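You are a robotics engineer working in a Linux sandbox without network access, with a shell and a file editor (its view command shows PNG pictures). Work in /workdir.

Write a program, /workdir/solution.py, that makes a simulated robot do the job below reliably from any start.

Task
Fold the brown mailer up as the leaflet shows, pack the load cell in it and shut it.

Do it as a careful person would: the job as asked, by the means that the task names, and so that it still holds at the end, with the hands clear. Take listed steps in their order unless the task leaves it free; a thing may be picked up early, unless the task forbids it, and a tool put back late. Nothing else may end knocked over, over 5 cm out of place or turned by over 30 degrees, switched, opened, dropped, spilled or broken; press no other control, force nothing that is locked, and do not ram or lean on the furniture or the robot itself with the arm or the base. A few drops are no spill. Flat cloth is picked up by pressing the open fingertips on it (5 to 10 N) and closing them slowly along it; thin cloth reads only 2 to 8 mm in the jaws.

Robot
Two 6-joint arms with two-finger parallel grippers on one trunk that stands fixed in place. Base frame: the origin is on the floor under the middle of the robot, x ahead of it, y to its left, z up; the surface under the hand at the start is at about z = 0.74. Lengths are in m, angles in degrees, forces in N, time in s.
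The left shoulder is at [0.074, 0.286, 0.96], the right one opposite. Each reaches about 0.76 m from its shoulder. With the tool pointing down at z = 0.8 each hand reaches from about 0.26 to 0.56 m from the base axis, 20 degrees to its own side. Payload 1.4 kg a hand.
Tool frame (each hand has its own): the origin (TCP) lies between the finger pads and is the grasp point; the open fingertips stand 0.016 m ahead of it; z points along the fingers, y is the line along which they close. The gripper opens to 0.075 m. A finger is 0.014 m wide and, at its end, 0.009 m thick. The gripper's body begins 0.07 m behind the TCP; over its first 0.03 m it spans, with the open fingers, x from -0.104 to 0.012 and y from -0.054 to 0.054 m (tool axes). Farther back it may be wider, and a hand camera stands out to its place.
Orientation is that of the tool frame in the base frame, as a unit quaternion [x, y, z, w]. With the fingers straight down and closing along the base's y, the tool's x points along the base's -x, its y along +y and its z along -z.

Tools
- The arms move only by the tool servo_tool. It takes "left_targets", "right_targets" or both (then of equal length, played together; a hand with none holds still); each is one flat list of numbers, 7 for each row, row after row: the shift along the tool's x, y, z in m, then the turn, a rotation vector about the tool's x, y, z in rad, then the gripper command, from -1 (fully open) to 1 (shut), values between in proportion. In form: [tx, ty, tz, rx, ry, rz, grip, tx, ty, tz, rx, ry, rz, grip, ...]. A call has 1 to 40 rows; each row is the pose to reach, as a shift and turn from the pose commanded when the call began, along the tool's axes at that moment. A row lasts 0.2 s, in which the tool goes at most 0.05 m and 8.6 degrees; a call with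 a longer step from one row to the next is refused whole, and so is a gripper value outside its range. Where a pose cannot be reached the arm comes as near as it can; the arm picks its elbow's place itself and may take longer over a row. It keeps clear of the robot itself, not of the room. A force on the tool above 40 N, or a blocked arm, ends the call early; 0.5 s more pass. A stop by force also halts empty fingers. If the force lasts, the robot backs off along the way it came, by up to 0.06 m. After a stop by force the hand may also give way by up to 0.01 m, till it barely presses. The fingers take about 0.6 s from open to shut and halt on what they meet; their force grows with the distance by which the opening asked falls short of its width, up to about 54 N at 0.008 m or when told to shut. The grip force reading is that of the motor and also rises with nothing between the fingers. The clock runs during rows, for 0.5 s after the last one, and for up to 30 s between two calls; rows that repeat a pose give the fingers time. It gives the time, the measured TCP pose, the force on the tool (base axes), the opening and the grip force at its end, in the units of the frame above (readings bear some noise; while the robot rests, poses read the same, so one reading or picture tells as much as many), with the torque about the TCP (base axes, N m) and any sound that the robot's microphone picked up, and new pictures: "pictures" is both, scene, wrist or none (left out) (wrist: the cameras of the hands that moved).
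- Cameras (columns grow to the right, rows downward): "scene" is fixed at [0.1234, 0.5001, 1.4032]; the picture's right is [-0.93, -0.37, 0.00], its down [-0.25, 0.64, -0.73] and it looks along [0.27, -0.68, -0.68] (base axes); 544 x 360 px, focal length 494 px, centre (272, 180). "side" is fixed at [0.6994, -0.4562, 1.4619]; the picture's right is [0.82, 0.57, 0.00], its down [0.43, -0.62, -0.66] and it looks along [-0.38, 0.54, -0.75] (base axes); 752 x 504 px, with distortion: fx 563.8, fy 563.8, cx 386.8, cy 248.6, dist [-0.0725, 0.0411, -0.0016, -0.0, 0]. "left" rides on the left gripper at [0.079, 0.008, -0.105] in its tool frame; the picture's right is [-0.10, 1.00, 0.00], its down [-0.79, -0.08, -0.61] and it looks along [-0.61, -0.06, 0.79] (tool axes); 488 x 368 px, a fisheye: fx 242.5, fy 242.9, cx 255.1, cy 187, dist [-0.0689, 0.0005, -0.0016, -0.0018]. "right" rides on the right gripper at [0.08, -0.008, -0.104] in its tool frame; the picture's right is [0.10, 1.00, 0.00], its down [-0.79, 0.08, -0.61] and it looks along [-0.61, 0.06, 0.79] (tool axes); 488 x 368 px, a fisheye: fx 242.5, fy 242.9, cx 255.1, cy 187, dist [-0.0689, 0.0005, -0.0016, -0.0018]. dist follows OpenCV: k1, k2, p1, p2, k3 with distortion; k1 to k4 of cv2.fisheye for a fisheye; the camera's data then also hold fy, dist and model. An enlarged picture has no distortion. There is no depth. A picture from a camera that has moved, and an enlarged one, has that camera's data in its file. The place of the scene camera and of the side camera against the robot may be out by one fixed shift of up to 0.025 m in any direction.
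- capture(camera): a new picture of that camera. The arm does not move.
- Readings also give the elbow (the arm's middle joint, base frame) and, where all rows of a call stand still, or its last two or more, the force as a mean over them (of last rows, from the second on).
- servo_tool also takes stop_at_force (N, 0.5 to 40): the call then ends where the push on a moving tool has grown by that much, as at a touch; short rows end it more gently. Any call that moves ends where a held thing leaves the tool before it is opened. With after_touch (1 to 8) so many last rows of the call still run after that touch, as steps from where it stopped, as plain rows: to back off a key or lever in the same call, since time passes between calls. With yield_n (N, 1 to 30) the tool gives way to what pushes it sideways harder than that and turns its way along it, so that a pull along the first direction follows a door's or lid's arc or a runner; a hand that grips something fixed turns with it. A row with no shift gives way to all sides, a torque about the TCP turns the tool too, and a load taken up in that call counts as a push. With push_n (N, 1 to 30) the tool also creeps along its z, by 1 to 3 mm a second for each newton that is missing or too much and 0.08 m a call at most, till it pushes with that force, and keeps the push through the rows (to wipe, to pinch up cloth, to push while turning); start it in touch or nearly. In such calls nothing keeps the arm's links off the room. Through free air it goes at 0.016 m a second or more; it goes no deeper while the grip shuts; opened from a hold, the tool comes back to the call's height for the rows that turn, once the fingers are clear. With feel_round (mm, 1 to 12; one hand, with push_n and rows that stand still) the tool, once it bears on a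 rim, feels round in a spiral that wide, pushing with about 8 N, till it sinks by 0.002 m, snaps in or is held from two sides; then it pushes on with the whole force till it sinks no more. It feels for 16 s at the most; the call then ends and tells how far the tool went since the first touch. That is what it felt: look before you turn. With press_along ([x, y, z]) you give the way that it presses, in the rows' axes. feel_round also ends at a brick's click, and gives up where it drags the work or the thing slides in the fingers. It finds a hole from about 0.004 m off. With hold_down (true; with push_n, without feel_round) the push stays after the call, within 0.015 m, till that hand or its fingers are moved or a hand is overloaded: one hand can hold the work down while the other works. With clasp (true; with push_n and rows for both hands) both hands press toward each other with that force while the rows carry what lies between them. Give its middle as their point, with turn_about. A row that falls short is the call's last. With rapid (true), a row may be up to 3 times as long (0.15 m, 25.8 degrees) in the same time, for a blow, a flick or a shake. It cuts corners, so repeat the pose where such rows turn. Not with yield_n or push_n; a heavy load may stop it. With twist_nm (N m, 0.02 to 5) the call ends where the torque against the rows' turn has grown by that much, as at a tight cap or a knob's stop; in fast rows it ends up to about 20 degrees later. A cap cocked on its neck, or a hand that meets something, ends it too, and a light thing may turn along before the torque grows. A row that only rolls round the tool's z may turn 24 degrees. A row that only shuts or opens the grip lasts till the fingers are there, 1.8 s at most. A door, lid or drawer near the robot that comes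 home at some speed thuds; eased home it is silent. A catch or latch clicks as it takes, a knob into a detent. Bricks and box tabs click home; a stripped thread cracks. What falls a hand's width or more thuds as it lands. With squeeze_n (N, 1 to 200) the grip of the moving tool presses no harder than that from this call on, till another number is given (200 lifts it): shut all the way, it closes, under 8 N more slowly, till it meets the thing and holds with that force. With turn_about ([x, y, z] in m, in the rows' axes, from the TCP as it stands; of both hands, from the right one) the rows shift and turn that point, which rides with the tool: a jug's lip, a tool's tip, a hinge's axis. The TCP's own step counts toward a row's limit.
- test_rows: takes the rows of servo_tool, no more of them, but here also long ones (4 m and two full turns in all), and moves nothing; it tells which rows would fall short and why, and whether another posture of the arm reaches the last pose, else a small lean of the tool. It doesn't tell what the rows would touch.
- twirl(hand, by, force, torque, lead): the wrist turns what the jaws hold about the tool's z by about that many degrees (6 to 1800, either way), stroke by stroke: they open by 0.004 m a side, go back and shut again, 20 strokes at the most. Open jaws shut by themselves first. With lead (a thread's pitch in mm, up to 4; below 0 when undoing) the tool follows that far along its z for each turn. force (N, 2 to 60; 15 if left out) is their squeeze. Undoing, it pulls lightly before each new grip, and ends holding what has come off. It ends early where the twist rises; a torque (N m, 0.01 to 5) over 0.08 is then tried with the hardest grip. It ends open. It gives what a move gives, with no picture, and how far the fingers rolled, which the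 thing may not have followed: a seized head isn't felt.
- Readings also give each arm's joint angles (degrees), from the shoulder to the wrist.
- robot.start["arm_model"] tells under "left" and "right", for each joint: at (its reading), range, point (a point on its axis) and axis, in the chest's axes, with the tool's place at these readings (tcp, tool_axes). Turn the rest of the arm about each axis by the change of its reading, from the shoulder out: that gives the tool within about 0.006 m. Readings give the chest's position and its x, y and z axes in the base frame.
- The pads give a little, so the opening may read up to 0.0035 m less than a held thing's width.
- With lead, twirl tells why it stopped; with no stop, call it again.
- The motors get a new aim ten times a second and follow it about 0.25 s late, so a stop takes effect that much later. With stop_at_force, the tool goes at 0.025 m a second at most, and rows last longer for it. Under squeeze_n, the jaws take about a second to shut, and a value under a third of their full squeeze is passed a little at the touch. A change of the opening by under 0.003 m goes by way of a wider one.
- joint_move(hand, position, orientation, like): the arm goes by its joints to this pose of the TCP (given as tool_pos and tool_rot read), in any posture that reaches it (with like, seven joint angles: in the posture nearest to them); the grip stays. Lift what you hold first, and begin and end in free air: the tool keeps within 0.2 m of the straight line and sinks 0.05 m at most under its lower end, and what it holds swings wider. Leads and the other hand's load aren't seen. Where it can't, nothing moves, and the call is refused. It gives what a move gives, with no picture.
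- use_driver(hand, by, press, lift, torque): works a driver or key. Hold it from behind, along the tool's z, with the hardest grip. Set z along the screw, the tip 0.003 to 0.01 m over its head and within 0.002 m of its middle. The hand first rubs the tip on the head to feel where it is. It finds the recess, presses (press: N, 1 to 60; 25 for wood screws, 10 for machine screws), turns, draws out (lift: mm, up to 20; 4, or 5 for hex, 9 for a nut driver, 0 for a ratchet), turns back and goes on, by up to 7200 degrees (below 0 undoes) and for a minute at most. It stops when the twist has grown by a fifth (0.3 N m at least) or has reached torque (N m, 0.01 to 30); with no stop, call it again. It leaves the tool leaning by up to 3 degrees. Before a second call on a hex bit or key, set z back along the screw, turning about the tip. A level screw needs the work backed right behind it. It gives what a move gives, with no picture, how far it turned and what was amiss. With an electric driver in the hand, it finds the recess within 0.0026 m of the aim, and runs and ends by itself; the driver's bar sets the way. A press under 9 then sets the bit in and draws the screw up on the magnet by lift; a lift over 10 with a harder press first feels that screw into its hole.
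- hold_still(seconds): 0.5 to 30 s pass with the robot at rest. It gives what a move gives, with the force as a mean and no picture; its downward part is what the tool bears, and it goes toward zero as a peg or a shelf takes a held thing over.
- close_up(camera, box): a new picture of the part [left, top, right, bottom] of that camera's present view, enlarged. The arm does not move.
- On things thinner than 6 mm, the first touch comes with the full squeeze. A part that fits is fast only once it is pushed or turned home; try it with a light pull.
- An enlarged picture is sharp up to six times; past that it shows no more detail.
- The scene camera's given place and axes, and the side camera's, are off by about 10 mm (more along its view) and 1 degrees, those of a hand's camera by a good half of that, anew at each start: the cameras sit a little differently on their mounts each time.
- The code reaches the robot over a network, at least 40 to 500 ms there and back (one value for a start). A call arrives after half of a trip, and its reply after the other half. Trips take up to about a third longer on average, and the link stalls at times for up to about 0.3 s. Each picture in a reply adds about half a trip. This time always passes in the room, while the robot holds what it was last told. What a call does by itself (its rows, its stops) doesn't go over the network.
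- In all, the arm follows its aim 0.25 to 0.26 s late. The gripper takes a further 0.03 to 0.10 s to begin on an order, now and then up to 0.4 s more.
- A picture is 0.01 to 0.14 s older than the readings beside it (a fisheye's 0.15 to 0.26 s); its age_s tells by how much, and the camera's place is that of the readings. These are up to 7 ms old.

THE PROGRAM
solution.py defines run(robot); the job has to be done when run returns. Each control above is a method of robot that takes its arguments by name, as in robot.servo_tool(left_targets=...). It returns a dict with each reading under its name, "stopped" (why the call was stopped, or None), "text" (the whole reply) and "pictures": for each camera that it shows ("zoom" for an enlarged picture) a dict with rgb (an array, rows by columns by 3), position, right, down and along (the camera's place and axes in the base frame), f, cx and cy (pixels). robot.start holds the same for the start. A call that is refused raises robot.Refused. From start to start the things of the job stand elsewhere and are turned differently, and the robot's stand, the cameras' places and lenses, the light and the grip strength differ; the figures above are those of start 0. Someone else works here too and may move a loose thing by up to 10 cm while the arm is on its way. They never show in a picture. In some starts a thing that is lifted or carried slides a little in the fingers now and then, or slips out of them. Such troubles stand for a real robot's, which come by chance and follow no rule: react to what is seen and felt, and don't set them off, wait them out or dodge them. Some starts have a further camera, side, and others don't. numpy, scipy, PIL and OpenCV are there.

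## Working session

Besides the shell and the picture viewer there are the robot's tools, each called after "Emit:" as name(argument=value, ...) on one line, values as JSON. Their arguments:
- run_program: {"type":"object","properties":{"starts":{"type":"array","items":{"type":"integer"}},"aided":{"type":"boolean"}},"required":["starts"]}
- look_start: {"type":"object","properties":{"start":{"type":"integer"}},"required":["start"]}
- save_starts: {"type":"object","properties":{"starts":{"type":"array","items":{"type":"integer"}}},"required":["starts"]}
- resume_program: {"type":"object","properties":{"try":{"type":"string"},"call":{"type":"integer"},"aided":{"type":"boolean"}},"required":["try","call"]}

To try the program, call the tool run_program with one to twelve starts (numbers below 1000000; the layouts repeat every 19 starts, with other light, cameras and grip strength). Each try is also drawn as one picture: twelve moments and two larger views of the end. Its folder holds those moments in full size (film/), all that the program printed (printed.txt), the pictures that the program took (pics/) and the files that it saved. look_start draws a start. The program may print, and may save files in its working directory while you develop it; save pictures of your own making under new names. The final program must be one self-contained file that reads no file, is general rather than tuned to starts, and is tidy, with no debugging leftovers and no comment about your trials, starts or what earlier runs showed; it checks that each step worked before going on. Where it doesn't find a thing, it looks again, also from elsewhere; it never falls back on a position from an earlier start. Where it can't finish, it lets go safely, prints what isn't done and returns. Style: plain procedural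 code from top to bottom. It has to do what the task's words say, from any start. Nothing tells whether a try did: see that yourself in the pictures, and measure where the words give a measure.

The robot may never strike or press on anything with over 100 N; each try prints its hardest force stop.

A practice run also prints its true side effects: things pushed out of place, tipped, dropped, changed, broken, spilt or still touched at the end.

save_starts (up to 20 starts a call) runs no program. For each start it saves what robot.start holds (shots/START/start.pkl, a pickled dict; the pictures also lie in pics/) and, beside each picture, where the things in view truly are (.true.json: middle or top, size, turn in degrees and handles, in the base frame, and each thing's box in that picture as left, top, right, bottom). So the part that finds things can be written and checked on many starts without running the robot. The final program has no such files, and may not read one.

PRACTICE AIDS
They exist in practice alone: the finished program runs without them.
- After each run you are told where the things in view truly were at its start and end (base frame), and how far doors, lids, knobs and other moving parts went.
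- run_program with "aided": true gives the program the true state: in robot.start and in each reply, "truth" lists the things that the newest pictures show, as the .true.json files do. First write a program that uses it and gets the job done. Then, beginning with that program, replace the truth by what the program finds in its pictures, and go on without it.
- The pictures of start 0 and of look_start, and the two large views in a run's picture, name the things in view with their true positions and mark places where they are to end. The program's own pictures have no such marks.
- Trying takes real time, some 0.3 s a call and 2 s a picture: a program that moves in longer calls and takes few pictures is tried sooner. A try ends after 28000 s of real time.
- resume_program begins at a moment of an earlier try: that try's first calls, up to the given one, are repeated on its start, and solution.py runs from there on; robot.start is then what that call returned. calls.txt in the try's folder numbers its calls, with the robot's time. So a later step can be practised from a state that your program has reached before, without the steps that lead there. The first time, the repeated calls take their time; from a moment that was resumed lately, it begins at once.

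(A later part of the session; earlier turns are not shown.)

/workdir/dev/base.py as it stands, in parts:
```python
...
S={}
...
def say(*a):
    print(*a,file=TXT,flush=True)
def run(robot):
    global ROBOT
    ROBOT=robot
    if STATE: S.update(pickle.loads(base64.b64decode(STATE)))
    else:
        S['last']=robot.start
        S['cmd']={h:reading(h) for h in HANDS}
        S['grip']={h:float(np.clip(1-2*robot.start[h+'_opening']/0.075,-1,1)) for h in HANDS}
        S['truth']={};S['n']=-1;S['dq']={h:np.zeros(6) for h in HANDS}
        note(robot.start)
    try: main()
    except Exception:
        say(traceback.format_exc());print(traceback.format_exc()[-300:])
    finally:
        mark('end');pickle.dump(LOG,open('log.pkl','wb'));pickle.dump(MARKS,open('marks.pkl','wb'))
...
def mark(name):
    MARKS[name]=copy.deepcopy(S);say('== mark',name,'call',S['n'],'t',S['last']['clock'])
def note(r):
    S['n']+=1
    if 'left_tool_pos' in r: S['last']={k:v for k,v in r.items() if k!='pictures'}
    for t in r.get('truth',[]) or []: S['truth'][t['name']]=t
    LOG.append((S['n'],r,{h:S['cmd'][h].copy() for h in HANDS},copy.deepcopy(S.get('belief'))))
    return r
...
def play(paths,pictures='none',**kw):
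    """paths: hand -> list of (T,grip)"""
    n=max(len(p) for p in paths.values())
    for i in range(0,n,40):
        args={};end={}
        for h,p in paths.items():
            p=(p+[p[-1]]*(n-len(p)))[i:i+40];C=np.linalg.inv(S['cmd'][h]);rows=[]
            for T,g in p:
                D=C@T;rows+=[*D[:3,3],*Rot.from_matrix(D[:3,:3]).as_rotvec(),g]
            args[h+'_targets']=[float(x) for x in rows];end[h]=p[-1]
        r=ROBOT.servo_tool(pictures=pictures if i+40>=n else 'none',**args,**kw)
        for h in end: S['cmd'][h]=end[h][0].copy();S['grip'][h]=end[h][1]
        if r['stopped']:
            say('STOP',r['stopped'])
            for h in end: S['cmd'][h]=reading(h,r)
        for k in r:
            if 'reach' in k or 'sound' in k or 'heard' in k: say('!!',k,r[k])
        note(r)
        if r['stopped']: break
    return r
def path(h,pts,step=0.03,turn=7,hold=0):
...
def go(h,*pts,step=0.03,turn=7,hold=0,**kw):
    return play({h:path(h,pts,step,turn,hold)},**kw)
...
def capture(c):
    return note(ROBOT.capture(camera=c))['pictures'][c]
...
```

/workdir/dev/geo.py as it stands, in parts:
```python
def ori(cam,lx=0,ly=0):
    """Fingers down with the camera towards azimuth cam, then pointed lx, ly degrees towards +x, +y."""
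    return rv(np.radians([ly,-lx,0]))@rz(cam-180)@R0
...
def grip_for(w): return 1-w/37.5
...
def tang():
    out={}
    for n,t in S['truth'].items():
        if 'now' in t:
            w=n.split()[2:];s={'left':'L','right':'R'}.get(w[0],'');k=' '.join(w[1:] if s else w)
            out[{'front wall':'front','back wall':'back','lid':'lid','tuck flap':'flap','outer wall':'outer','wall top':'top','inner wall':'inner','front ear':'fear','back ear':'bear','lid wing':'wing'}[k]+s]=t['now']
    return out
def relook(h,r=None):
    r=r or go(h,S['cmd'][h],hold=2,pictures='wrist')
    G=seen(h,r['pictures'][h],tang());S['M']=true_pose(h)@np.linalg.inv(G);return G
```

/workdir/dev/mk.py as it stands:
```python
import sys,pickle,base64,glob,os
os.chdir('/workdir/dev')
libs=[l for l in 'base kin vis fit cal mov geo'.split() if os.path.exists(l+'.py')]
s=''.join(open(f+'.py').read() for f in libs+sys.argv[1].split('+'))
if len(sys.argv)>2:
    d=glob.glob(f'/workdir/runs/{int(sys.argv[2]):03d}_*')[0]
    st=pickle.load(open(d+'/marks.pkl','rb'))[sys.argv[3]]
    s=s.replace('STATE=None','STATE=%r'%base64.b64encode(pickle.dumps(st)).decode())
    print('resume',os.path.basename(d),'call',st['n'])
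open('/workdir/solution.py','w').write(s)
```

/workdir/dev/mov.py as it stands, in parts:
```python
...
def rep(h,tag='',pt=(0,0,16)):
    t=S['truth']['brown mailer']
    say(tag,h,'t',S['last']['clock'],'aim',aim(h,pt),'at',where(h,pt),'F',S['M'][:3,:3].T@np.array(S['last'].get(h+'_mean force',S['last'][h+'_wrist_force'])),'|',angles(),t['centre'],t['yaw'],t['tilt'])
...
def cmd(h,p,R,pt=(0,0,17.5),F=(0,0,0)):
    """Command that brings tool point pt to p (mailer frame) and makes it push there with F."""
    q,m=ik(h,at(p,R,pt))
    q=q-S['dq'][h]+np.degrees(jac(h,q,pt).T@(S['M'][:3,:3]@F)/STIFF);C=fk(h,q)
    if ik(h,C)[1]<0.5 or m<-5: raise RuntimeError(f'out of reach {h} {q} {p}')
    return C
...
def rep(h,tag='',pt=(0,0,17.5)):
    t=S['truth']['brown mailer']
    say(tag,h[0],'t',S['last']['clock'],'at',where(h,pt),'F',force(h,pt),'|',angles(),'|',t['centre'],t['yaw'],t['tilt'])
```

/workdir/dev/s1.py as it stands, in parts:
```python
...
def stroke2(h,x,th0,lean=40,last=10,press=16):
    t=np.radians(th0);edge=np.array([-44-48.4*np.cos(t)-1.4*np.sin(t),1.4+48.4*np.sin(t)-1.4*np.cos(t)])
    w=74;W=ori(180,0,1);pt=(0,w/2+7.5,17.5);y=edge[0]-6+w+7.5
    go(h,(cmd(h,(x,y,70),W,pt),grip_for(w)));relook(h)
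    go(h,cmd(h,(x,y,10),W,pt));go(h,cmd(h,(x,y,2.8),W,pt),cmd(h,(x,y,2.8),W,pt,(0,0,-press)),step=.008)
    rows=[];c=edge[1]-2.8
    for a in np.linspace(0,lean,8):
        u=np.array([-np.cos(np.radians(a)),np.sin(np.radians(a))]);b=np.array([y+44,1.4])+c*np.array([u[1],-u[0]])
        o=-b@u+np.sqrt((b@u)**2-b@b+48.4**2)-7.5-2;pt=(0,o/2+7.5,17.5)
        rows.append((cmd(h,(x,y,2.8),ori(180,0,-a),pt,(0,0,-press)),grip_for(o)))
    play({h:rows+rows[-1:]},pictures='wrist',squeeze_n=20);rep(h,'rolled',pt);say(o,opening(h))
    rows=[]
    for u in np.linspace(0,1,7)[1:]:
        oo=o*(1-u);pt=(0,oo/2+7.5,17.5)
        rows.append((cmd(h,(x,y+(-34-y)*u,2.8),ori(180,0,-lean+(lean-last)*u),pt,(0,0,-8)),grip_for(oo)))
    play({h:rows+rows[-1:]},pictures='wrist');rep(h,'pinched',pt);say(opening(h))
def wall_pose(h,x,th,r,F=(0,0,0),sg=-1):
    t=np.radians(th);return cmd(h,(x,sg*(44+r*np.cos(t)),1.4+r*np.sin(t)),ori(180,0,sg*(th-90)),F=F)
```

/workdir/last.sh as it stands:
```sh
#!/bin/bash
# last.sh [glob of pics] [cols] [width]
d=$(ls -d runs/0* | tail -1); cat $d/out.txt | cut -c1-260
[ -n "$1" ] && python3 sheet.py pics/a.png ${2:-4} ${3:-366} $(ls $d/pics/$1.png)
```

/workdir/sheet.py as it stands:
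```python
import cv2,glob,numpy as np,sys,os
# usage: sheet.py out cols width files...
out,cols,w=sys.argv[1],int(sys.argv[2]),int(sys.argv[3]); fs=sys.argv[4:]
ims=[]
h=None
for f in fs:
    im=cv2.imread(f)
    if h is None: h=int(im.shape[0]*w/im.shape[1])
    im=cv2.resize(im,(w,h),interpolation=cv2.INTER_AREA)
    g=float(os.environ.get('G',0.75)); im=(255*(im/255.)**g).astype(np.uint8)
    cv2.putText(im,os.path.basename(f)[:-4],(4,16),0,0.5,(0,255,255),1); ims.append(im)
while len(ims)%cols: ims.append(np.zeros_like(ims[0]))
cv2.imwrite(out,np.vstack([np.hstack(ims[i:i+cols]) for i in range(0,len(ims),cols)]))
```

Emit:
resume_program(try="023_start10", call=34, aided=true)

```text
start 10: the program ran to its end; ended at 151 s after 41 calls; force stops 0; side effects: none; picture: runs/024_start10/film.png
truly, at the start (base frame, m): brown mailer middle [0.4, 0.043, 0.741], turned -73.0 degrees; load cell middle [0.547, -0.141, 0.758], turned 27.0 degrees; brown mailer inside top [0.404, 0.044, 0.743], turned -73.0 degrees; brown mailer left front ear middle [0.31, 0.108, 0.741], turned to -0.0 degrees (shut 90.0, open 0.0); red cable nut middle [0.435, -0.377, 0.897], turned -90.0 degrees; brown mailer left outer wall middle [0.371, 0.137, 0.741], turned to -0.0 degrees (shut 90.0, open 0.0); cable bushing middle [0.435, -0.377, 0.881], turned -90.0 degrees; brown mailer left wall top middle [0.363, 0.163, 0.741], turned to -0.0 degrees (shut 90.0, open 0.0); brown mailer front wall middle [0.335, 0.023, 0.741], turned to 0.0 degrees (shut 90.0, open 0.0); blue head plate middle [0.435, -0.377, 0.869], turned -90.0 degrees; brown mailer left inner wall middle [0.355, 0.189, 0.741], turned to -0.0 degrees (shut 90.0, open 0.0); rubber middle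 [0.435, -0.377, 0.855], turned -90.0 degrees; neck disc middle [0.435, -0.377, 0.842], turned -90.0 degrees; brown mailer left back ear middle [0.438, 0.148, 0.741], turned to 0.0 degrees (shut 90.0, open 0.0); rubber middle [0.435, -0.377, 0.83], turned -90.0 degrees; brown mailer back wall middle [0.466, 0.064, 0.741], turned to -0.0 degrees (shut 90.0, open 0.0)
truly, at the end (base frame, m): brown mailer middle [0.414, 0.122, 0.741], turned -65.0 degrees; load cell middle [0.547, -0.141, 0.758], turned 27.0 degrees; brown mailer inside top [0.418, 0.124, 0.743], turned -65.0 degrees; brown mailer front wall middle [0.355, 0.095, 0.754], turned to 30.9 degrees (shut 90.0, open 0.0); brown mailer left front ear middle [0.319, 0.176, 0.753], turned to 0.0 degrees (shut 90.0, open 0.0); brown mailer right front ear middle [0.393, 0.016, 0.753], turned to 0.2 degrees (shut 90.0, open 0.0); brown mailer left outer wall middle [0.373, 0.212, 0.742], turned to 0.4 degrees (shut 90.0, open 0.0); brown mailer right outer wall middle [0.455, 0.033, 0.742], turned to 0.2 degrees (shut 90.0, open 0.0); brown mailer left wall top middle [0.361, 0.237, 0.742], turned to -0.0 degrees (shut 90.0, open 0.0); brown mailer right wall top middle [0.467, 0.008, 0.742], turned to 0.0 degrees (shut 90.0, open 0.0); brown mailer back wall middle [0.476, 0.151, 0.742], turned to 0.4 degrees (shut 90.0, open 0.0); brown mailer left inner wall middle [0.35, 0.261, 0.742], turned to -0.0 degrees (shut 90.0, open 0.0); red cable nut middle [0.435, -0.377, 0.897], turned -90.0 degrees; brown mailer left back ear middle [0.438, 0.231, 0.742], turned to 0.3 degrees (shut 90.0, open 0.0); brown mailer right inner wall middle [0.478, -0.016, 0.742], turned to 0.0 degrees (shut 90.0, open 0.0); cable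 bushing middle [0.435, -0.377, 0.881], turned -90.0 degrees
truly, parts that move: brown mailer left front ear turns from 90 (shut) to 0 (open) degrees: -0 at the start, -0 to -0 on the way, 0 at the end; brown mailer left outer wall turns from 90 (shut) to 0 (open) degrees: -0 at the start, -0 to 0.8 on the way, 0.4 at the end; brown mailer left wall top turns from 90 (shut) to 0 (open) degrees: -0 at the start, -0 to -0 on the way, -0 at the end; brown mailer front wall turns from 90 (shut) to 0 (open) degrees: 0 at the start, 0 to 72.2 on the way, 30.9 at the end; brown mailer left inner wall turns from 90 (shut) to 0 (open) degrees: -0 at the start, -0 to -0 on the way, -0 at the end; brown mailer left back ear turns from 90 (shut) to 0 (open) degrees: 0 at the start, 0 to 0.3 on the way, 0.3 at the end; brown mailer back wall turns from 90 (shut) to 0 (open) degrees: -0 at the start, -0.2 to 0.5 on the way, 0.4 at the end; brown mailer right outer wall turns from 90 (shut) to 0 (open) degrees: 0 at the start, 0 to 0.9 on the way, 0.2 at the end
md
    if ik(h,C)[1]<0.5 or m<-5: raise RuntimeError(f'out of reach {h} {q} {p}')
                               ^^^^^^^^^^^^^^^^^^^^^^^^^^^^^^^^^^^^^^^^^^^^^^^
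RuntimeError: out of reach left [ 24.6  82.6  31.8  90.4  65.4 -45.4] (22, np.float64(-38.837812072840585), np.float64(8.772368398600925))
```

```bash
cd /workdir; ./last.sh '*left' 4 366 | sed 's/ l t [0-9.]* at//'
```

```text
rolled [ 24.6 -20.8   4.3] F [ -1.1   0.3 -15.9] | fw=72 | [0.365, 0.099, 0.741] -65.0 0
48.83553555359271 49.2
pinched [ 23.3 -48.3  10.1] F [ -1.    1.7 -11. ] | fw=24 row=1 | [0.378, 0.107, 0.743] -64.0 2
33.4
   off [ 21.8 -46.3  12.4] F [ 0.1 -0.2  1.4] | fw=26 low=1 row=1 | [0.393, 0.116, 0.742] -64.0 0
!! left hand out of reach, approached as far as the arm can row 1 (row 1: the arm would meet the robot's body; short by 0.024 m and 6.0 degrees)
(100, 0) [ 26.4 -50.7   6. ] F [-14.1  55.5 -64.1] | fw=31 low=1 | [0.408, 0.12, 0.748] -65.0 3
!! left hand out of reach, approached as far as the arm can row 1 (row 1: the arm would meet the robot's body; short by 0.007 m and 0.0 degrees)
   off [ 26.4 -50.7   6. ] F [ -8.9  22.3 -34.1] | fw=31 low=1 | [0.408, 0.12, 0.748] -65.0 3
!! left hand out of reach, approached as far as the arm can row 1 (row 1: the arm would meet the robot's body; short by 0.008 m and 7.0 degrees)
!! left hand out of reach, approached as far as the arm can row 1 (row 1: the arm would meet the robot's body; short by 0.027 m and 6.0 degrees)
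(100, 8) [-10.2 -79.5  32.8] F [ -4.2  65.8 -77.4] | fw=31 | [0.414, 0.122, 0.741] -65.0 0
!! left hand out of reach, approached as far as the arm can row 1 (row 1: the arm would meet the robot's body; short by 0.008 m and 0.0 degrees)
   off [-10.2 -79.5  32.8] F [ -2.2  37.9 -46.6] | fw=31 | [0.414, 0.122, 0.741] -65.0 0
!! left hand out of reach, approached as far as the arm can row 1 (row 1: the arm would meet the robot's body; short by 0.003 m and 7.0 degrees)
!! left hand out of reach, approached as far as the arm can row 1 (row 1: the arm would meet the robot's body; short by 0.026 m and 6.0 degrees)
(110, 0) [ -8.7 -86.2  33.8] F [ -4.7  82.6 -91.2] | fw=31 | [0.414, 0.122, 0.741] -65.0 0
!! left hand out of reach, approached as far as the arm can row 1 (row 1: the arm would meet the robot's body; short by 0.01 m and 1.0 degrees)
   off [ -8.7 -86.2  33.8] F [ -3.4  52.7 -60.4] | fw=31 | [0.414, 0.122, 0.741] -65.0 0
!! left hand out of reach, approached as far as the arm can row 1 (row 1: the arm would meet the robot's body; short by 0.003 m and 6.0 degrees)
!! left hand out of reach, approached as far as the arm can row 1 (row 1: the arm would meet the robot's body; short by 0.026 m and 6.0 degrees)
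(115, 0) [ -9.8 -86.1  33.6] F [ -4.3  88.5 -97.3] | fw=31 | [0.414, 0.122, 0.741] -65.0 0
!! left hand out of reach, approached as far as the arm can row 1 (row 1: the arm would meet the robot's body; short by 0.012 m and 1.0 degrees)
   off [ -9.8 -86.1  33.6] F [ -3.7  57.8 -66.4] | fw=31 | [0.414, 0.122, 0.741] -65.0 0
!! left hand out of reach, approached as far as the arm can row 1 (row 1: the arm would meet the robot's body; short by 0.003 m and 6.0 degrees)
!! left hand out of reach, approached as far as the arm can row 1 (row 1: the arm would meet the robot's body; short by 0.027 m and 6.0 degrees)
(115, 0) [ -8.4 -85.9  33.6] F [ -4.2  89.2 -97.7] | fw=31 | [0.414, 0.122, 0.741] -65.0 0
!! left hand out of reach, approached as far as the arm can row 1 (row 1: the arm would meet the robot's body; short by 0.012 m and 1.0 degrees)
   off [ -8.4 -85.9  33.6] F [ -3.7  58.2 -66.7] | fw=31 | [0.414, 0.122, 0.741] -65.0 0
!! left hand out of reach, approached as far as the arm can row 1 (row 1: the arm would meet the robot's body; short by 0.003 m and 6.0 degrees)
!! left hand out of reach, approached as far as the arm can row 1 (row 1: the arm would meet the robot's body; short by 0.026 m and 6.0 degrees)
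(120, 0) [ -8.2 -85.7  33.3] F [  -3.8   95.9 -103.8] | fw=31 | [0.414, 0.122, 0.741] -65.0 0
!! left hand out of reach, approached as far as the arm can row 1 (row 1: the arm would meet the robot's body; short by 0.014 m and 2.0 degrees)
   off [ -8.2 -85.7  33.3] F [ -4.2  63.8 -72.7] | fw=31 | [0.414, 0.122, 0.741] -65.0 0
!! left hand out of reach, approached as far as the arm can row 1 (row 1: the arm would meet the robot's body; short by 0.003 m and 7.0 degrees)
Traceback (most recent call last):
  File "solution.py", line 33, in run
    try: main()
         ~~~~^^
  File "solution.py", line 460, in main
    go(h,*[wall_pose(h,x,a,9,(0,0,-6)) for a in np.linspace(now,th,5)],hold=2+5*wait,pictures='wrist');rep(h,(th,wait))
           ~~~~~~~~~^^^^^^^^^^^^^^^^^^
  File "solution.py", line 450, in wall_pose
    t=np.radians(th);return cmd(h,(x,sg*(44+r*np.cos(t)),1.4+r*np.sin(t)),ori(180,0,sg*(th-90)),F=F)
                            ~~~^^^^^^^^^^^^^^^^^^^^^^^^^^^^^^^^^^^^^^^^^^^^^^^^^^^^^^^^^^^^^^^^^^^^^
  File "solution.py", line 316, in cmd
    if ik(h,C)[1]<0.5 or m<-5: raise RuntimeError(f'out of reach {h} {q} {p}')
                               ^^^^^^^^^^^^^^^^^^^^^^^^^^^^^^^^^^^^^^^^^^^^^^^
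RuntimeError: out of reach left [ 24.6  82.6  31.8  90.4  65.4 -45.4] (22, np.float64(-38.837812072840585), np.float64(8.772368398600925))

== mark end call 75 t 150.9
```

```bash
cd /workdir; python3 sheet.py pics/a.png 3 488 $(ls runs/024_start10/pics/*left.png | sed -n 1,3p); cd dev; python3 - <<'E'
s=open('base.py').read()
s=s.replace("""        if r['stopped']: break
""","""        if r['stopped'] and 'stop_at_force' in kw: break
        if r['stopped'] or any('reach' in k for k in r): raise RuntimeError('stopped or short')
""").replace("say(traceback.format_exc());print(traceback.format_exc()[-300:])","say('\\n'.join(l for l in traceback.format_exc().split('\\n') if 'File' in l or 'Error' in l))")
open('base.py','w').write(s)
E
```

```text
(no output)
```

View /workdir/pics/a.png

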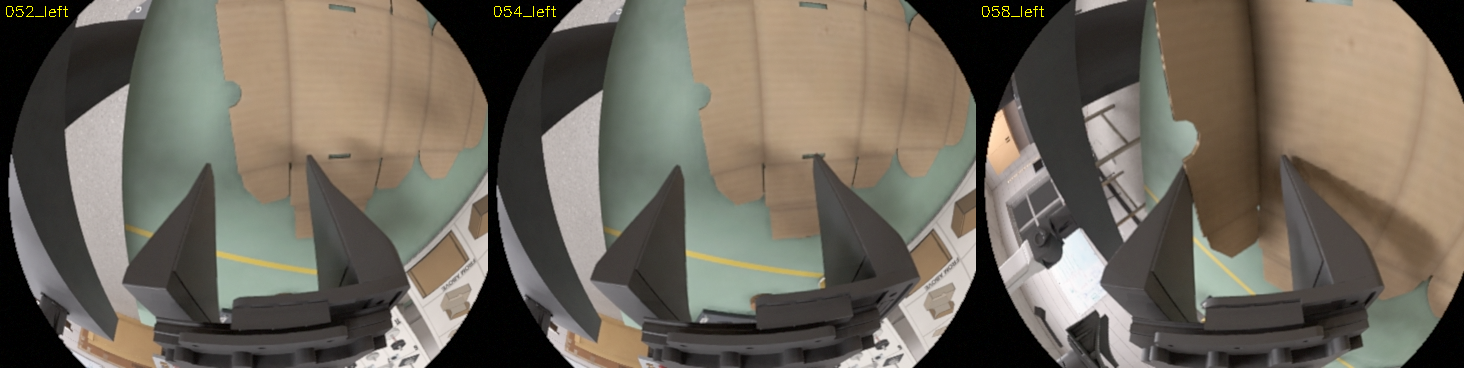

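```bash
cd /workdir/dev; python3 - <<'E'
s=open('s1.py').read()
a=s.index("    rows=[]\n    for u in np.linspace(0,1,7)");b=s.index('def wall_pose')
s=s[:a]+'''    W=ori(180,0,-lean);g=grip_for(74);P=np.array([x,y,2.8]);pt=(0,44.5,17.5)
    go(h,(cmd(h,P,W,(0,o/2+7.5,17.5),(0,0,-6)),grip_for(o)),(cmd(h,P,W,pt,(0,0,-4)),g),(cmd(h,P+[0,0,4],W,pt),g),step=.03,squeeze_n=200)
    go(h,cmd(h,P+[0,-4,30],ori(180,0,-lean/2),pt),cmd(h,P+[0,0,70],ori(180,0,0),pt),hold=2,pictures='wrist');rep(h,'up')
'''+'''def wall_pose(h,x,th,r,F=(0,0,0),sg=-1,lean=None):
    t=np.radians(th);return cmd(h,(x,sg*(44+r*np.cos(t)),1.4+r*np.sin(t)),ori(180,0,sg*((lean or th)-90)),F=F)
'''
open('s1.py','w').write(s)
E
cat > e10.py <<'E'
def main():
    h='left';x=22
    stroke2(h,x,17);mark('s2')
    def off(th):
        go(h,(wall_pose(h,x,th-10,22,(0,0,-2)),1),(wall_pose(h,x,th-25,22),1),(wall_pose(h,x,th-25,23),grip_for(40)),step=.02,hold=2,pictures='wrist');rep(h,'   off')
    now=tang()['front'];relook(h)
    go(h,(wall_pose(h,x,now,70,lean=now+10),grip_for(24)),wall_pose(h,x,now,22,lean=now+10))
    for th,wait in ((90,0),(90,0),(90,8),(100,0),(110,0),(115,0),(120,0),(125,0)):
        now=tang()['front'];relook(h)
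        go(h,wall_pose(h,x,now,22,lean=max(now,55)));go(h,(S['cmd'][h],1),squeeze_n=40)
        go(h,*[wall_pose(h,x,a,22,(0,0,-6*min(1,i))) for i,a in enumerate(np.linspace(max(now,55),th,6))],hold=2+5*wait,pictures='wrist');rep(h,(th,wait))
        off(th)
        if th==115: mark('front')
    note(ROBOT.hold_still(seconds=20));capture(h);rep(h)
E
python3 mk.py s1+e10 23 s1
```

```text
resume 023_start10 call 34
```

Emit:
resume_program(try="023_start10", call=34, aided=true)

```text
start 10: the program ran to its end; ended at 214 s after 52 calls; force stops 0; side effects: cell box front is still touched; picture: runs/025_start10/film.png
truly, at the start (base frame, m): brown mailer middle [0.4, 0.043, 0.741], turned -73.0 degrees; load cell middle [0.547, -0.141, 0.758], turned 27.0 degrees; brown mailer inside top [0.404, 0.044, 0.743], turned -73.0 degrees; brown mailer left front ear middle [0.31, 0.108, 0.741], turned to -0.0 degrees (shut 90.0, open 0.0); red cable nut middle [0.435, -0.377, 0.897], turned -90.0 degrees; brown mailer left outer wall middle [0.371, 0.137, 0.741], turned to -0.0 degrees (shut 90.0, open 0.0); cable bushing middle [0.435, -0.377, 0.881], turned -90.0 degrees; brown mailer left wall top middle [0.363, 0.163, 0.741], turned to -0.0 degrees (shut 90.0, open 0.0); brown mailer front wall middle [0.335, 0.023, 0.741], turned to 0.0 degrees (shut 90.0, open 0.0); blue head plate middle [0.435, -0.377, 0.869], turned -90.0 degrees; brown mailer left inner wall middle [0.355, 0.189, 0.741], turned to -0.0 degrees (shut 90.0, open 0.0); rubber middle [0.435, -0.377, 0.855], turned -90.0 degrees; neck disc middle [0.435, -0.377, 0.842], turned -90.0 degrees; brown mailer left back ear middle [0.438, 0.148, 0.741], turned to 0.0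 degrees (shut 90.0, open 0.0); rubber middle [0.435, -0.377, 0.83], turned -90.0 degrees; brown mailer back wall middle [0.466, 0.064, 0.741], turned to -0.0 degrees (shut 90.0, open 0.0)
truly, at the end (base frame, m): brown mailer middle [0.393, 0.118, 0.742], turned -63.0 degrees; load cell middle [0.547, -0.141, 0.758], turned 27.0 degrees; brown mailer inside top [0.397, 0.12, 0.743], turned -63.0 degrees; brown mailer front wall middle [0.347, 0.095, 0.764], turned to 70.6 degrees (shut 90.0, open 0.0); brown mailer right front ear middle [0.387, 0.016, 0.763], turned to 0.2 degrees (shut 90.0, open 0.0); brown mailer right outer wall middle [0.438, 0.031, 0.742], turned to 0.3 degrees (shut 90.0, open 0.0); brown mailer left front ear middle [0.307, 0.174, 0.763], turned to 0.0 degrees (shut 90.0, open 0.0); brown mailer right wall top middle [0.45, 0.006, 0.742], turned to -0.0 degrees (shut 90.0, open 0.0); brown mailer back wall middle [0.454, 0.15, 0.742], turned to 0.0 degrees (shut 90.0, open 0.0); brown mailer right back ear middle [0.493, 0.07, 0.742], turned to 0.4 degrees (shut 90.0, open 0.0); brown mailer left outer wall middle [0.348, 0.206, 0.742], turned to 0.1 degrees (shut 90.0, open 0.0); brown mailer right inner wall middle [0.462, -0.018, 0.742], turned to 0.0 degrees (shut 90.0, open 0.0); brown mailer left wall top middle [0.336, 0.231, 0.742], turned to -0.0 degrees (shut 90.0, open 0.0); brown mailer left back ear middle [0.412, 0.228, 0.742], turned to 0.3 degrees (shut 90.0, open 0.0); brown mailer lid middle [0.514, 0.18, 0.742], turned to -0.0 degrees (shut 90.0, open 0.0); brown mailer left inner wall middle [0.324, 0.255, 0.742], turned to -0.0 degrees (shut 90.0, open 0.0)
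truly, parts that move: brown mailer left front ear turns from 90 (shut) to 0 (open) degrees: -0 at the start, -0 to -0 on the way, 0 at the end; brown mailer left outer wall turns from 90 (shut) to 0 (open) degrees: -0 at the start, -0 to 0.2 on the way, 0.1 at the end; brown mailer left wall top turns from 90 (shut) to 0 (open) degrees: -0 at the start, -0 to -0 on the way, -0 at the end; brown mailer front wall turns from 90 (shut) to 0 (open) degrees: 0 at the start, 0 to 124 on the way, 70.6 at the end; brown mailer left inner wall turns from 90 (shut) to 0 (open) degrees: -0 at the start, -0 to -0 on the way, -0 at the end; brown mailer left back ear turns from 90 (shut) to 0 (open) degrees: 0 at the start, 0 to 0.3 on the way, 0.3 at the end; brown mailer back wall turns from 90 (shut) to 0 (open) degrees: -0 at the start, -0.1 to 0.3 on the way, 0 at the end; brown mailer right front ear turns from 90 (shut) to 0 (open) degrees: 0.2 at the start, 0.2 to 0.2 on the way, 0.2 at the end
```

```bash
cd /workdir; ./last.sh '*left' 4 366 | sed 's/ l t [0-9.]* at//'
```

```text
rolled [ 24.8 -20.2   4.6] F [ -1.1   0.1 -15.9] | fw=73 | [0.365, 0.099, 0.741] -65.0 0
48.83553555359271 49.9
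up [ 21.6 -59.6  71.4] F [-0.   0.   0.7] | fw=36 | [0.371, 0.103, 0.741] -64.0 0
== mark s2 call 41 t 96.9
(90, 0) [ 20.9 -47.   21.7] F [-0.2 -0.  -5.2] | fw=89 | [0.372, 0.102, 0.741] -65.0 0
   off [ 21.7 -53.3  22.9] F [ 0.   0.1 -0.2] | fw=44 | [0.377, 0.105, 0.742] -65.0 0
(90, 0) [ 20.7 -45.8  22.5] F [-0.2 -0.1 -5.6] | fw=89 | [0.376, 0.105, 0.741] -65.0 0
   off [ 21.5 -53.   22.1] F [ 0.1 -0.1  0.2] | fw=47 | [0.379, 0.107, 0.742] -65.0 0
(90, 8) [ 21.9 -44.5  23.9] F [-0.2 -0.3 -6.1] | fw=88 | [0.379, 0.107, 0.741] -65.0 0
   off [ 21.9 -52.8  22.7] F [ 0.   0.  -0.1] | fw=51 | [0.38, 0.108, 0.742] -65.0 0
(100, 0) [ 20.9 -42.1  22.8] F [-0.1 -0.2 -5.7] | fw=99 | [0.379, 0.108, 0.742] -65.0 0
   off [ 20.4 -49.3  21.7] F [ 0.2 -0.3  1. ] | fw=54 | [0.382, 0.108, 0.742] -65.0 0
(110, 0) [ 22.  -37.   23.3] F [-0.2 -0.4 -6.2] | fw=108 | [0.381, 0.108, 0.741] -65.0 0
   off [ 19.9 -46.9  21.1] F [0.3 0.  1.3] | fw=58 | [0.384, 0.111, 0.742] -65.0 0
(115, 0) [ 22.8 -35.   23.2] F [-0.3 -0.5 -6.4] | fw=114 | [0.384, 0.111, 0.741] -65.0 0
   off [ 20.6 -44.5  22.3] F [0.3 0.2 0.7] | fw=63 | [0.387, 0.114, 0.742] -64.0 0
== mark front call 74 t 171.1
(120, 0) [ 21.8 -33.6  21.6] F [ 0.  -0.3 -6.3] | fw=119 | [0.386, 0.113, 0.741] -65.0 0
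   off [ 19.9 -42.9  21.7] F [0.3 0.2 1.1] | fw=67 | [0.39, 0.116, 0.742] -64.0 0
(125, 0) [ 22.  -32.7  19.8] F [-0.1 -0.2 -5.8] | fw=124 | [0.388, 0.114, 0.741] -64.0 0
   off [ 20.7 -41.6  21.7] F [0.1 0.4 1. ] | fw=71 | [0.393, 0.118, 0.742] -63.0 0
 [ 20.6 -41.7  22. ] F [0.1 0.4 0.9] | fw=71 | [0.393, 0.118, 0.742] -63.0 0
== mark end call 86 t 214.0
```

```bash
cd /workdir; ls; ls dev runs; wc -l dev/*.py; cat dev/mk.py dev/base.py dev/kin.py
```

```text
dev
last.sh
pics
runs
sheet.py
shots
solution.py
start0
tools_rect.py
dev:
a1.py
a2.py
a3.py
a4.py
a5.py
a6.py
a7.py
a8.py
a9.py
base.py
cal.py
cal10.pkl
e1.py
e10.py
e2.py
e3.py
e4.py
e5.py
e6.py
e7.py
e8.py
e9.py
fit.py
geo.py
kin.py
kin0.py
lib.py
mk.py
mov.py
s1.py
vis.py

runs:
002_start10
003_start17
004_start9
005_start9
006_start10
007_start9
008_start10
009_start10
010_start10
011_start10
012_start10
013_start10
014_start10
015_start10
016_start10
017_start10
018_start10
019_start10
020_start10
021_start10
022_start10
023_start10
024_start10
025_start10
   19 dev/a1.py
   21 dev/a2.py
   26 dev/a3.py
   27 dev/a4.py
   29 dev/a5.py
    7 dev/a6.py
   20 dev/a7.py
   12 dev/a8.py
   24 dev/a9.py
   97 dev/base.py
   34 dev/cal.py
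   11 dev/e1.py
   14 dev/e10.py
   12 dev/e2.py
   26 dev/e3.py
   11 dev/e4.py
   18 dev/e5.py
   13 dev/e6.py
   18 dev/e7.py
   18 dev/e8.py
    6 dev/e9.py
   82 dev/fit.py
   72 dev/geo.py
   26 dev/kin.py
   26 dev/kin0.py
    1 dev/lib.py
   10 dev/mk.py
   41 dev/mov.py
   53 dev/s1.py
   44 dev/vis.py
  818 total
import sys,pickle,base64,glob,os
os.chdir('/workdir/dev')
libs=[l for l in 'base kin vis fit cal mov geo'.split() if os.path.exists(l+'.py')]
s=''.join(open(f+'.py').read() for f in libs+sys.argv[1].split('+'))
if len(sys.argv)>2:
    d=glob.glob(f'/workdir/runs/{int(sys.argv[2]):03d}_*')[0]
    st=pickle.load(open(d+'/marks.pkl','rb'))[sys.argv[3]]
    s=s.replace('STATE=None','STATE=%r'%base64.b64encode(pickle.dumps(st)).decode())
    print('resume',os.path.basename(d),'call',st['n'])
open('/workdir/solution.py','w').write(s)
import numpy as np, pickle, cv2
from scipy.spatial.transform import Rotation as Rot
HANDS=('left','right')
S={}
LOG=[]
def rv(v): return Rot.from_rotvec(v).as_matrix()
def rz(d): return rv([0,0,np.radians(d)])
def rx(d): return rv([np.radians(d),0,0])
def ry(d): return rv([0,np.radians(d),0])
R0=np.diag([-1.,1,-1])
def pose(p,R):
    T=np.eye(4);T[:3,:3]=R;T[:3,3]=p;return T
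def reading(h,r=None):
    r=r or S['last']
    return pose(r[h+'_tool_pos'],Rot.from_quat(r[h+'_tool_rot']).as_matrix())
import copy,base64,time,traceback
from scipy.optimize import least_squares
np.set_printoptions(suppress=True,linewidth=200,precision=1)
STATE=None
TXT=open('out.txt','a') if __name__!='__main__' else None
def say(*a):
    print(*a,file=TXT,flush=True)
def run(robot):
    global ROBOT
    ROBOT=robot
    if STATE: S.update(pickle.loads(base64.b64decode(STATE)))
    else:
        S['last']=robot.start
        S['cmd']={h:reading(h) for h in HANDS}
        S['grip']={h:float(np.clip(1-2*robot.start[h+'_opening']/0.075,-1,1)) for h in HANDS}
        S['truth']={};S['n']=-1;S['dq']={h:np.zeros(6) for h in HANDS}
        note(robot.start)
    try: main()
    except Exception:
        say('\n'.join(l for l in traceback.format_exc().split('\n') if 'File' in l or 'Error' in l))
    finally:
        mark('end');pickle.dump(LOG,open('log.pkl','wb'));pickle.dump(MARKS,open('marks.pkl','wb'))
MARKS={}
def mark(name):
    MARKS[name]=copy.deepcopy(S);say('== mark',name,'call',S['n'],'t',S['last']['clock'])
def note(r):
    S['n']+=1
    if 'left_tool_pos' in r: S['last']={k:v for k,v in r.items() if k!='pictures'}
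    for t in r.get('truth',[]) or []: S['truth'][t['name']]=t
    LOG.append((S['n'],r,{h:S['cmd'][h].copy() for h in HANDS},copy.deepcopy(S.get('belief'))))
    return r
def between(A,B,u):
    w=Rot.from_matrix(A[:3,:3].T@B[:3,:3]).as_rotvec()
    return pose(A[:3,3]+(B[:3,3]-A[:3,3])*u,A[:3,:3]@rv(w*u))
def nrows(A,B,step,turn):
    d=np.linalg.norm(A[:3,3]-B[:3,3]);a=np.degrees(Rot.from_matrix(A[:3,:3].T@B[:3,:3]).magnitude())
    return max(1,int(np.ceil(max(d/step,a/turn)-1e-9)))
def play(paths,pictures='none',**kw):
    """paths: hand -> list of (T,grip)"""
    n=max(len(p) for p in paths.values())
    for i in range(0,n,40):
        args={};end={}
        for h,p in paths.items():
            p=(p+[p[-1]]*(n-len(p)))[i:i+40];C=np.linalg.inv(S['cmd'][h]);rows=[]
            for T,g in p:
                D=C@T;rows+=[*D[:3,3],*Rot.from_matrix(D[:3,:3]).as_rotvec(),g]
            args[h+'_targets']=[float(x) for x in rows];end[h]=p[-1]
        r=ROBOT.servo_tool(pictures=pictures if i+40>=n else 'none',**args,**kw)
        for h in end: S['cmd'][h]=end[h][0].copy();S['grip'][h]=end[h][1]
        if r['stopped']:
            say('STOP',r['stopped'])
            for h in end: S['cmd'][h]=reading(h,r)
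        for k in r:
            if 'reach' in k or 'sound' in k or 'heard' in k: say('!!',k,r[k])
        note(r)
        if r['stopped'] and 'stop_at_force' in kw: break
        if r['stopped'] or any('reach' in k for k in r): raise RuntimeError('stopped or short')
    return r
def path(h,pts,step=0.03,turn=7,hold=0):
    A=S['cmd'][h];g0=S['grip'][h];out=[]
    for B in pts:
        g=g0
        if isinstance(B,tuple): B,g=B
        n=nrows(A,B,step,turn)
        out+=[(between(A,B,(i+1)/n),g0+(g-g0)*(i+1)/n) for i in range(n)]
        A=B;g0=g
    return out+[out[-1]]*hold
def go(h,*pts,step=0.03,turn=7,hold=0,**kw):
    return play({h:path(h,pts,step,turn,hold)},**kw)
def go2(L,R,step=0.03,turn=7,hold=0,**kw):
    return play({'left':path('left',L,step,turn,hold),'right':path('right',R,step,turn,hold)},**kw)
def zoom(c,box):
    return note(ROBOT.close_up(camera=c,box=[int(b) for b in box]))['pictures']['zoom']
def capture(c):
    return note(ROBOT.capture(camera=c))['pictures'][c]
def mailer():
    t=S['truth']['brown mailer'];return pose([*t['centre'][:2],0.74],rz(t['yaw']))
def angles():
    return ' '.join(''.join(w[0] for w in n.split()[2:])+'=%.0f'%t['now'] for n,t in sorted(S['truth'].items()) if 'now' in t and abs(t['now'])>0.5)
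def show(h,tag=''):
    D=reading(h);C=S['cmd'][h]
    say(tag,h,'t',S['last']['clock'],'read',np.round(D[:3,3]*1000,1),'err',np.round((D[:3,3]-C[:3,3])*1000,1),'rot',np.round(np.degrees(Rot.from_matrix(D[:3,:3]@C[:3,:3].T).as_rotvec()),1),'F',S['last'][h+'_wrist_force'])

# ---- arm kinematics
SIGN={'left':1,'right':-1}
LIMITS=np.array([[-148,173],[-88,118],[2,175],[-88,88],[2,178],[-118,118]],float)
def fk(h,q):
    sg=SIGN[h];q=np.radians(q)
    R=rv([0,0,-sg*q[0]]);p=np.array([0.06,sg*0.3,0.96])+R@[0.02,0,0]
    for a,link in zip(q[1:4],([0,0,0.264],[-0.06,0,0.245],[0,0,0.074])):
        R=R@rv([0,a,0]);p=p+R@link
    R=R@rv([-sg*(q[4]-np.pi/2),0,0])@rv([0,0,-sg*q[5]])
    return pose(p+R@[0.0441,0,0.1663],R)
def ik(h,T):
    sg=SIGN[h];R=T[:3,:3]
    w=T[:3,3]-R@[0.0441,0,0.1663]-[0.06,sg*0.3,0.96]
    a=np.arctan2(w[1],w[0]);L=rv([0,0,-a])@R
    pitch=np.arctan2(L[0,2],L[2,2])%(2*np.pi);roll=-np.arcsin(L[1,2])
    K=rv([-roll,0,0])@rv([0,-pitch,0])@L
    r=np.hypot(w[0],w[1])-0.02-0.074*np.sin(pitch);z=w[2]-0.074*np.cos(pitch)
    fore=np.hypot(0.06,0.245);bend=np.arctan2(0.06,0.245)
    c=(r*r+z*z-0.264**2-fore**2)/(2*0.264*fore)
    e=np.arccos(np.clip(c,-1,1))
    q2=np.arctan2(r,z)-np.arctan2(fore*np.sin(e),0.264+fore*np.cos(e));q3=e+bend
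    q=np.degrees([-sg*a,q2,q3,pitch-q2-q3,np.pi/2-sg*roll,-sg*np.arctan2(K[1,0],K[0,0])])
    margin=min(np.min(q-LIMITS[:,0]),np.min(LIMITS[:,1]-q),(0.985-c)*200)
    return q,margin
def joints(h,r): return np.delete(r[h+'_joint angles'],2)
```

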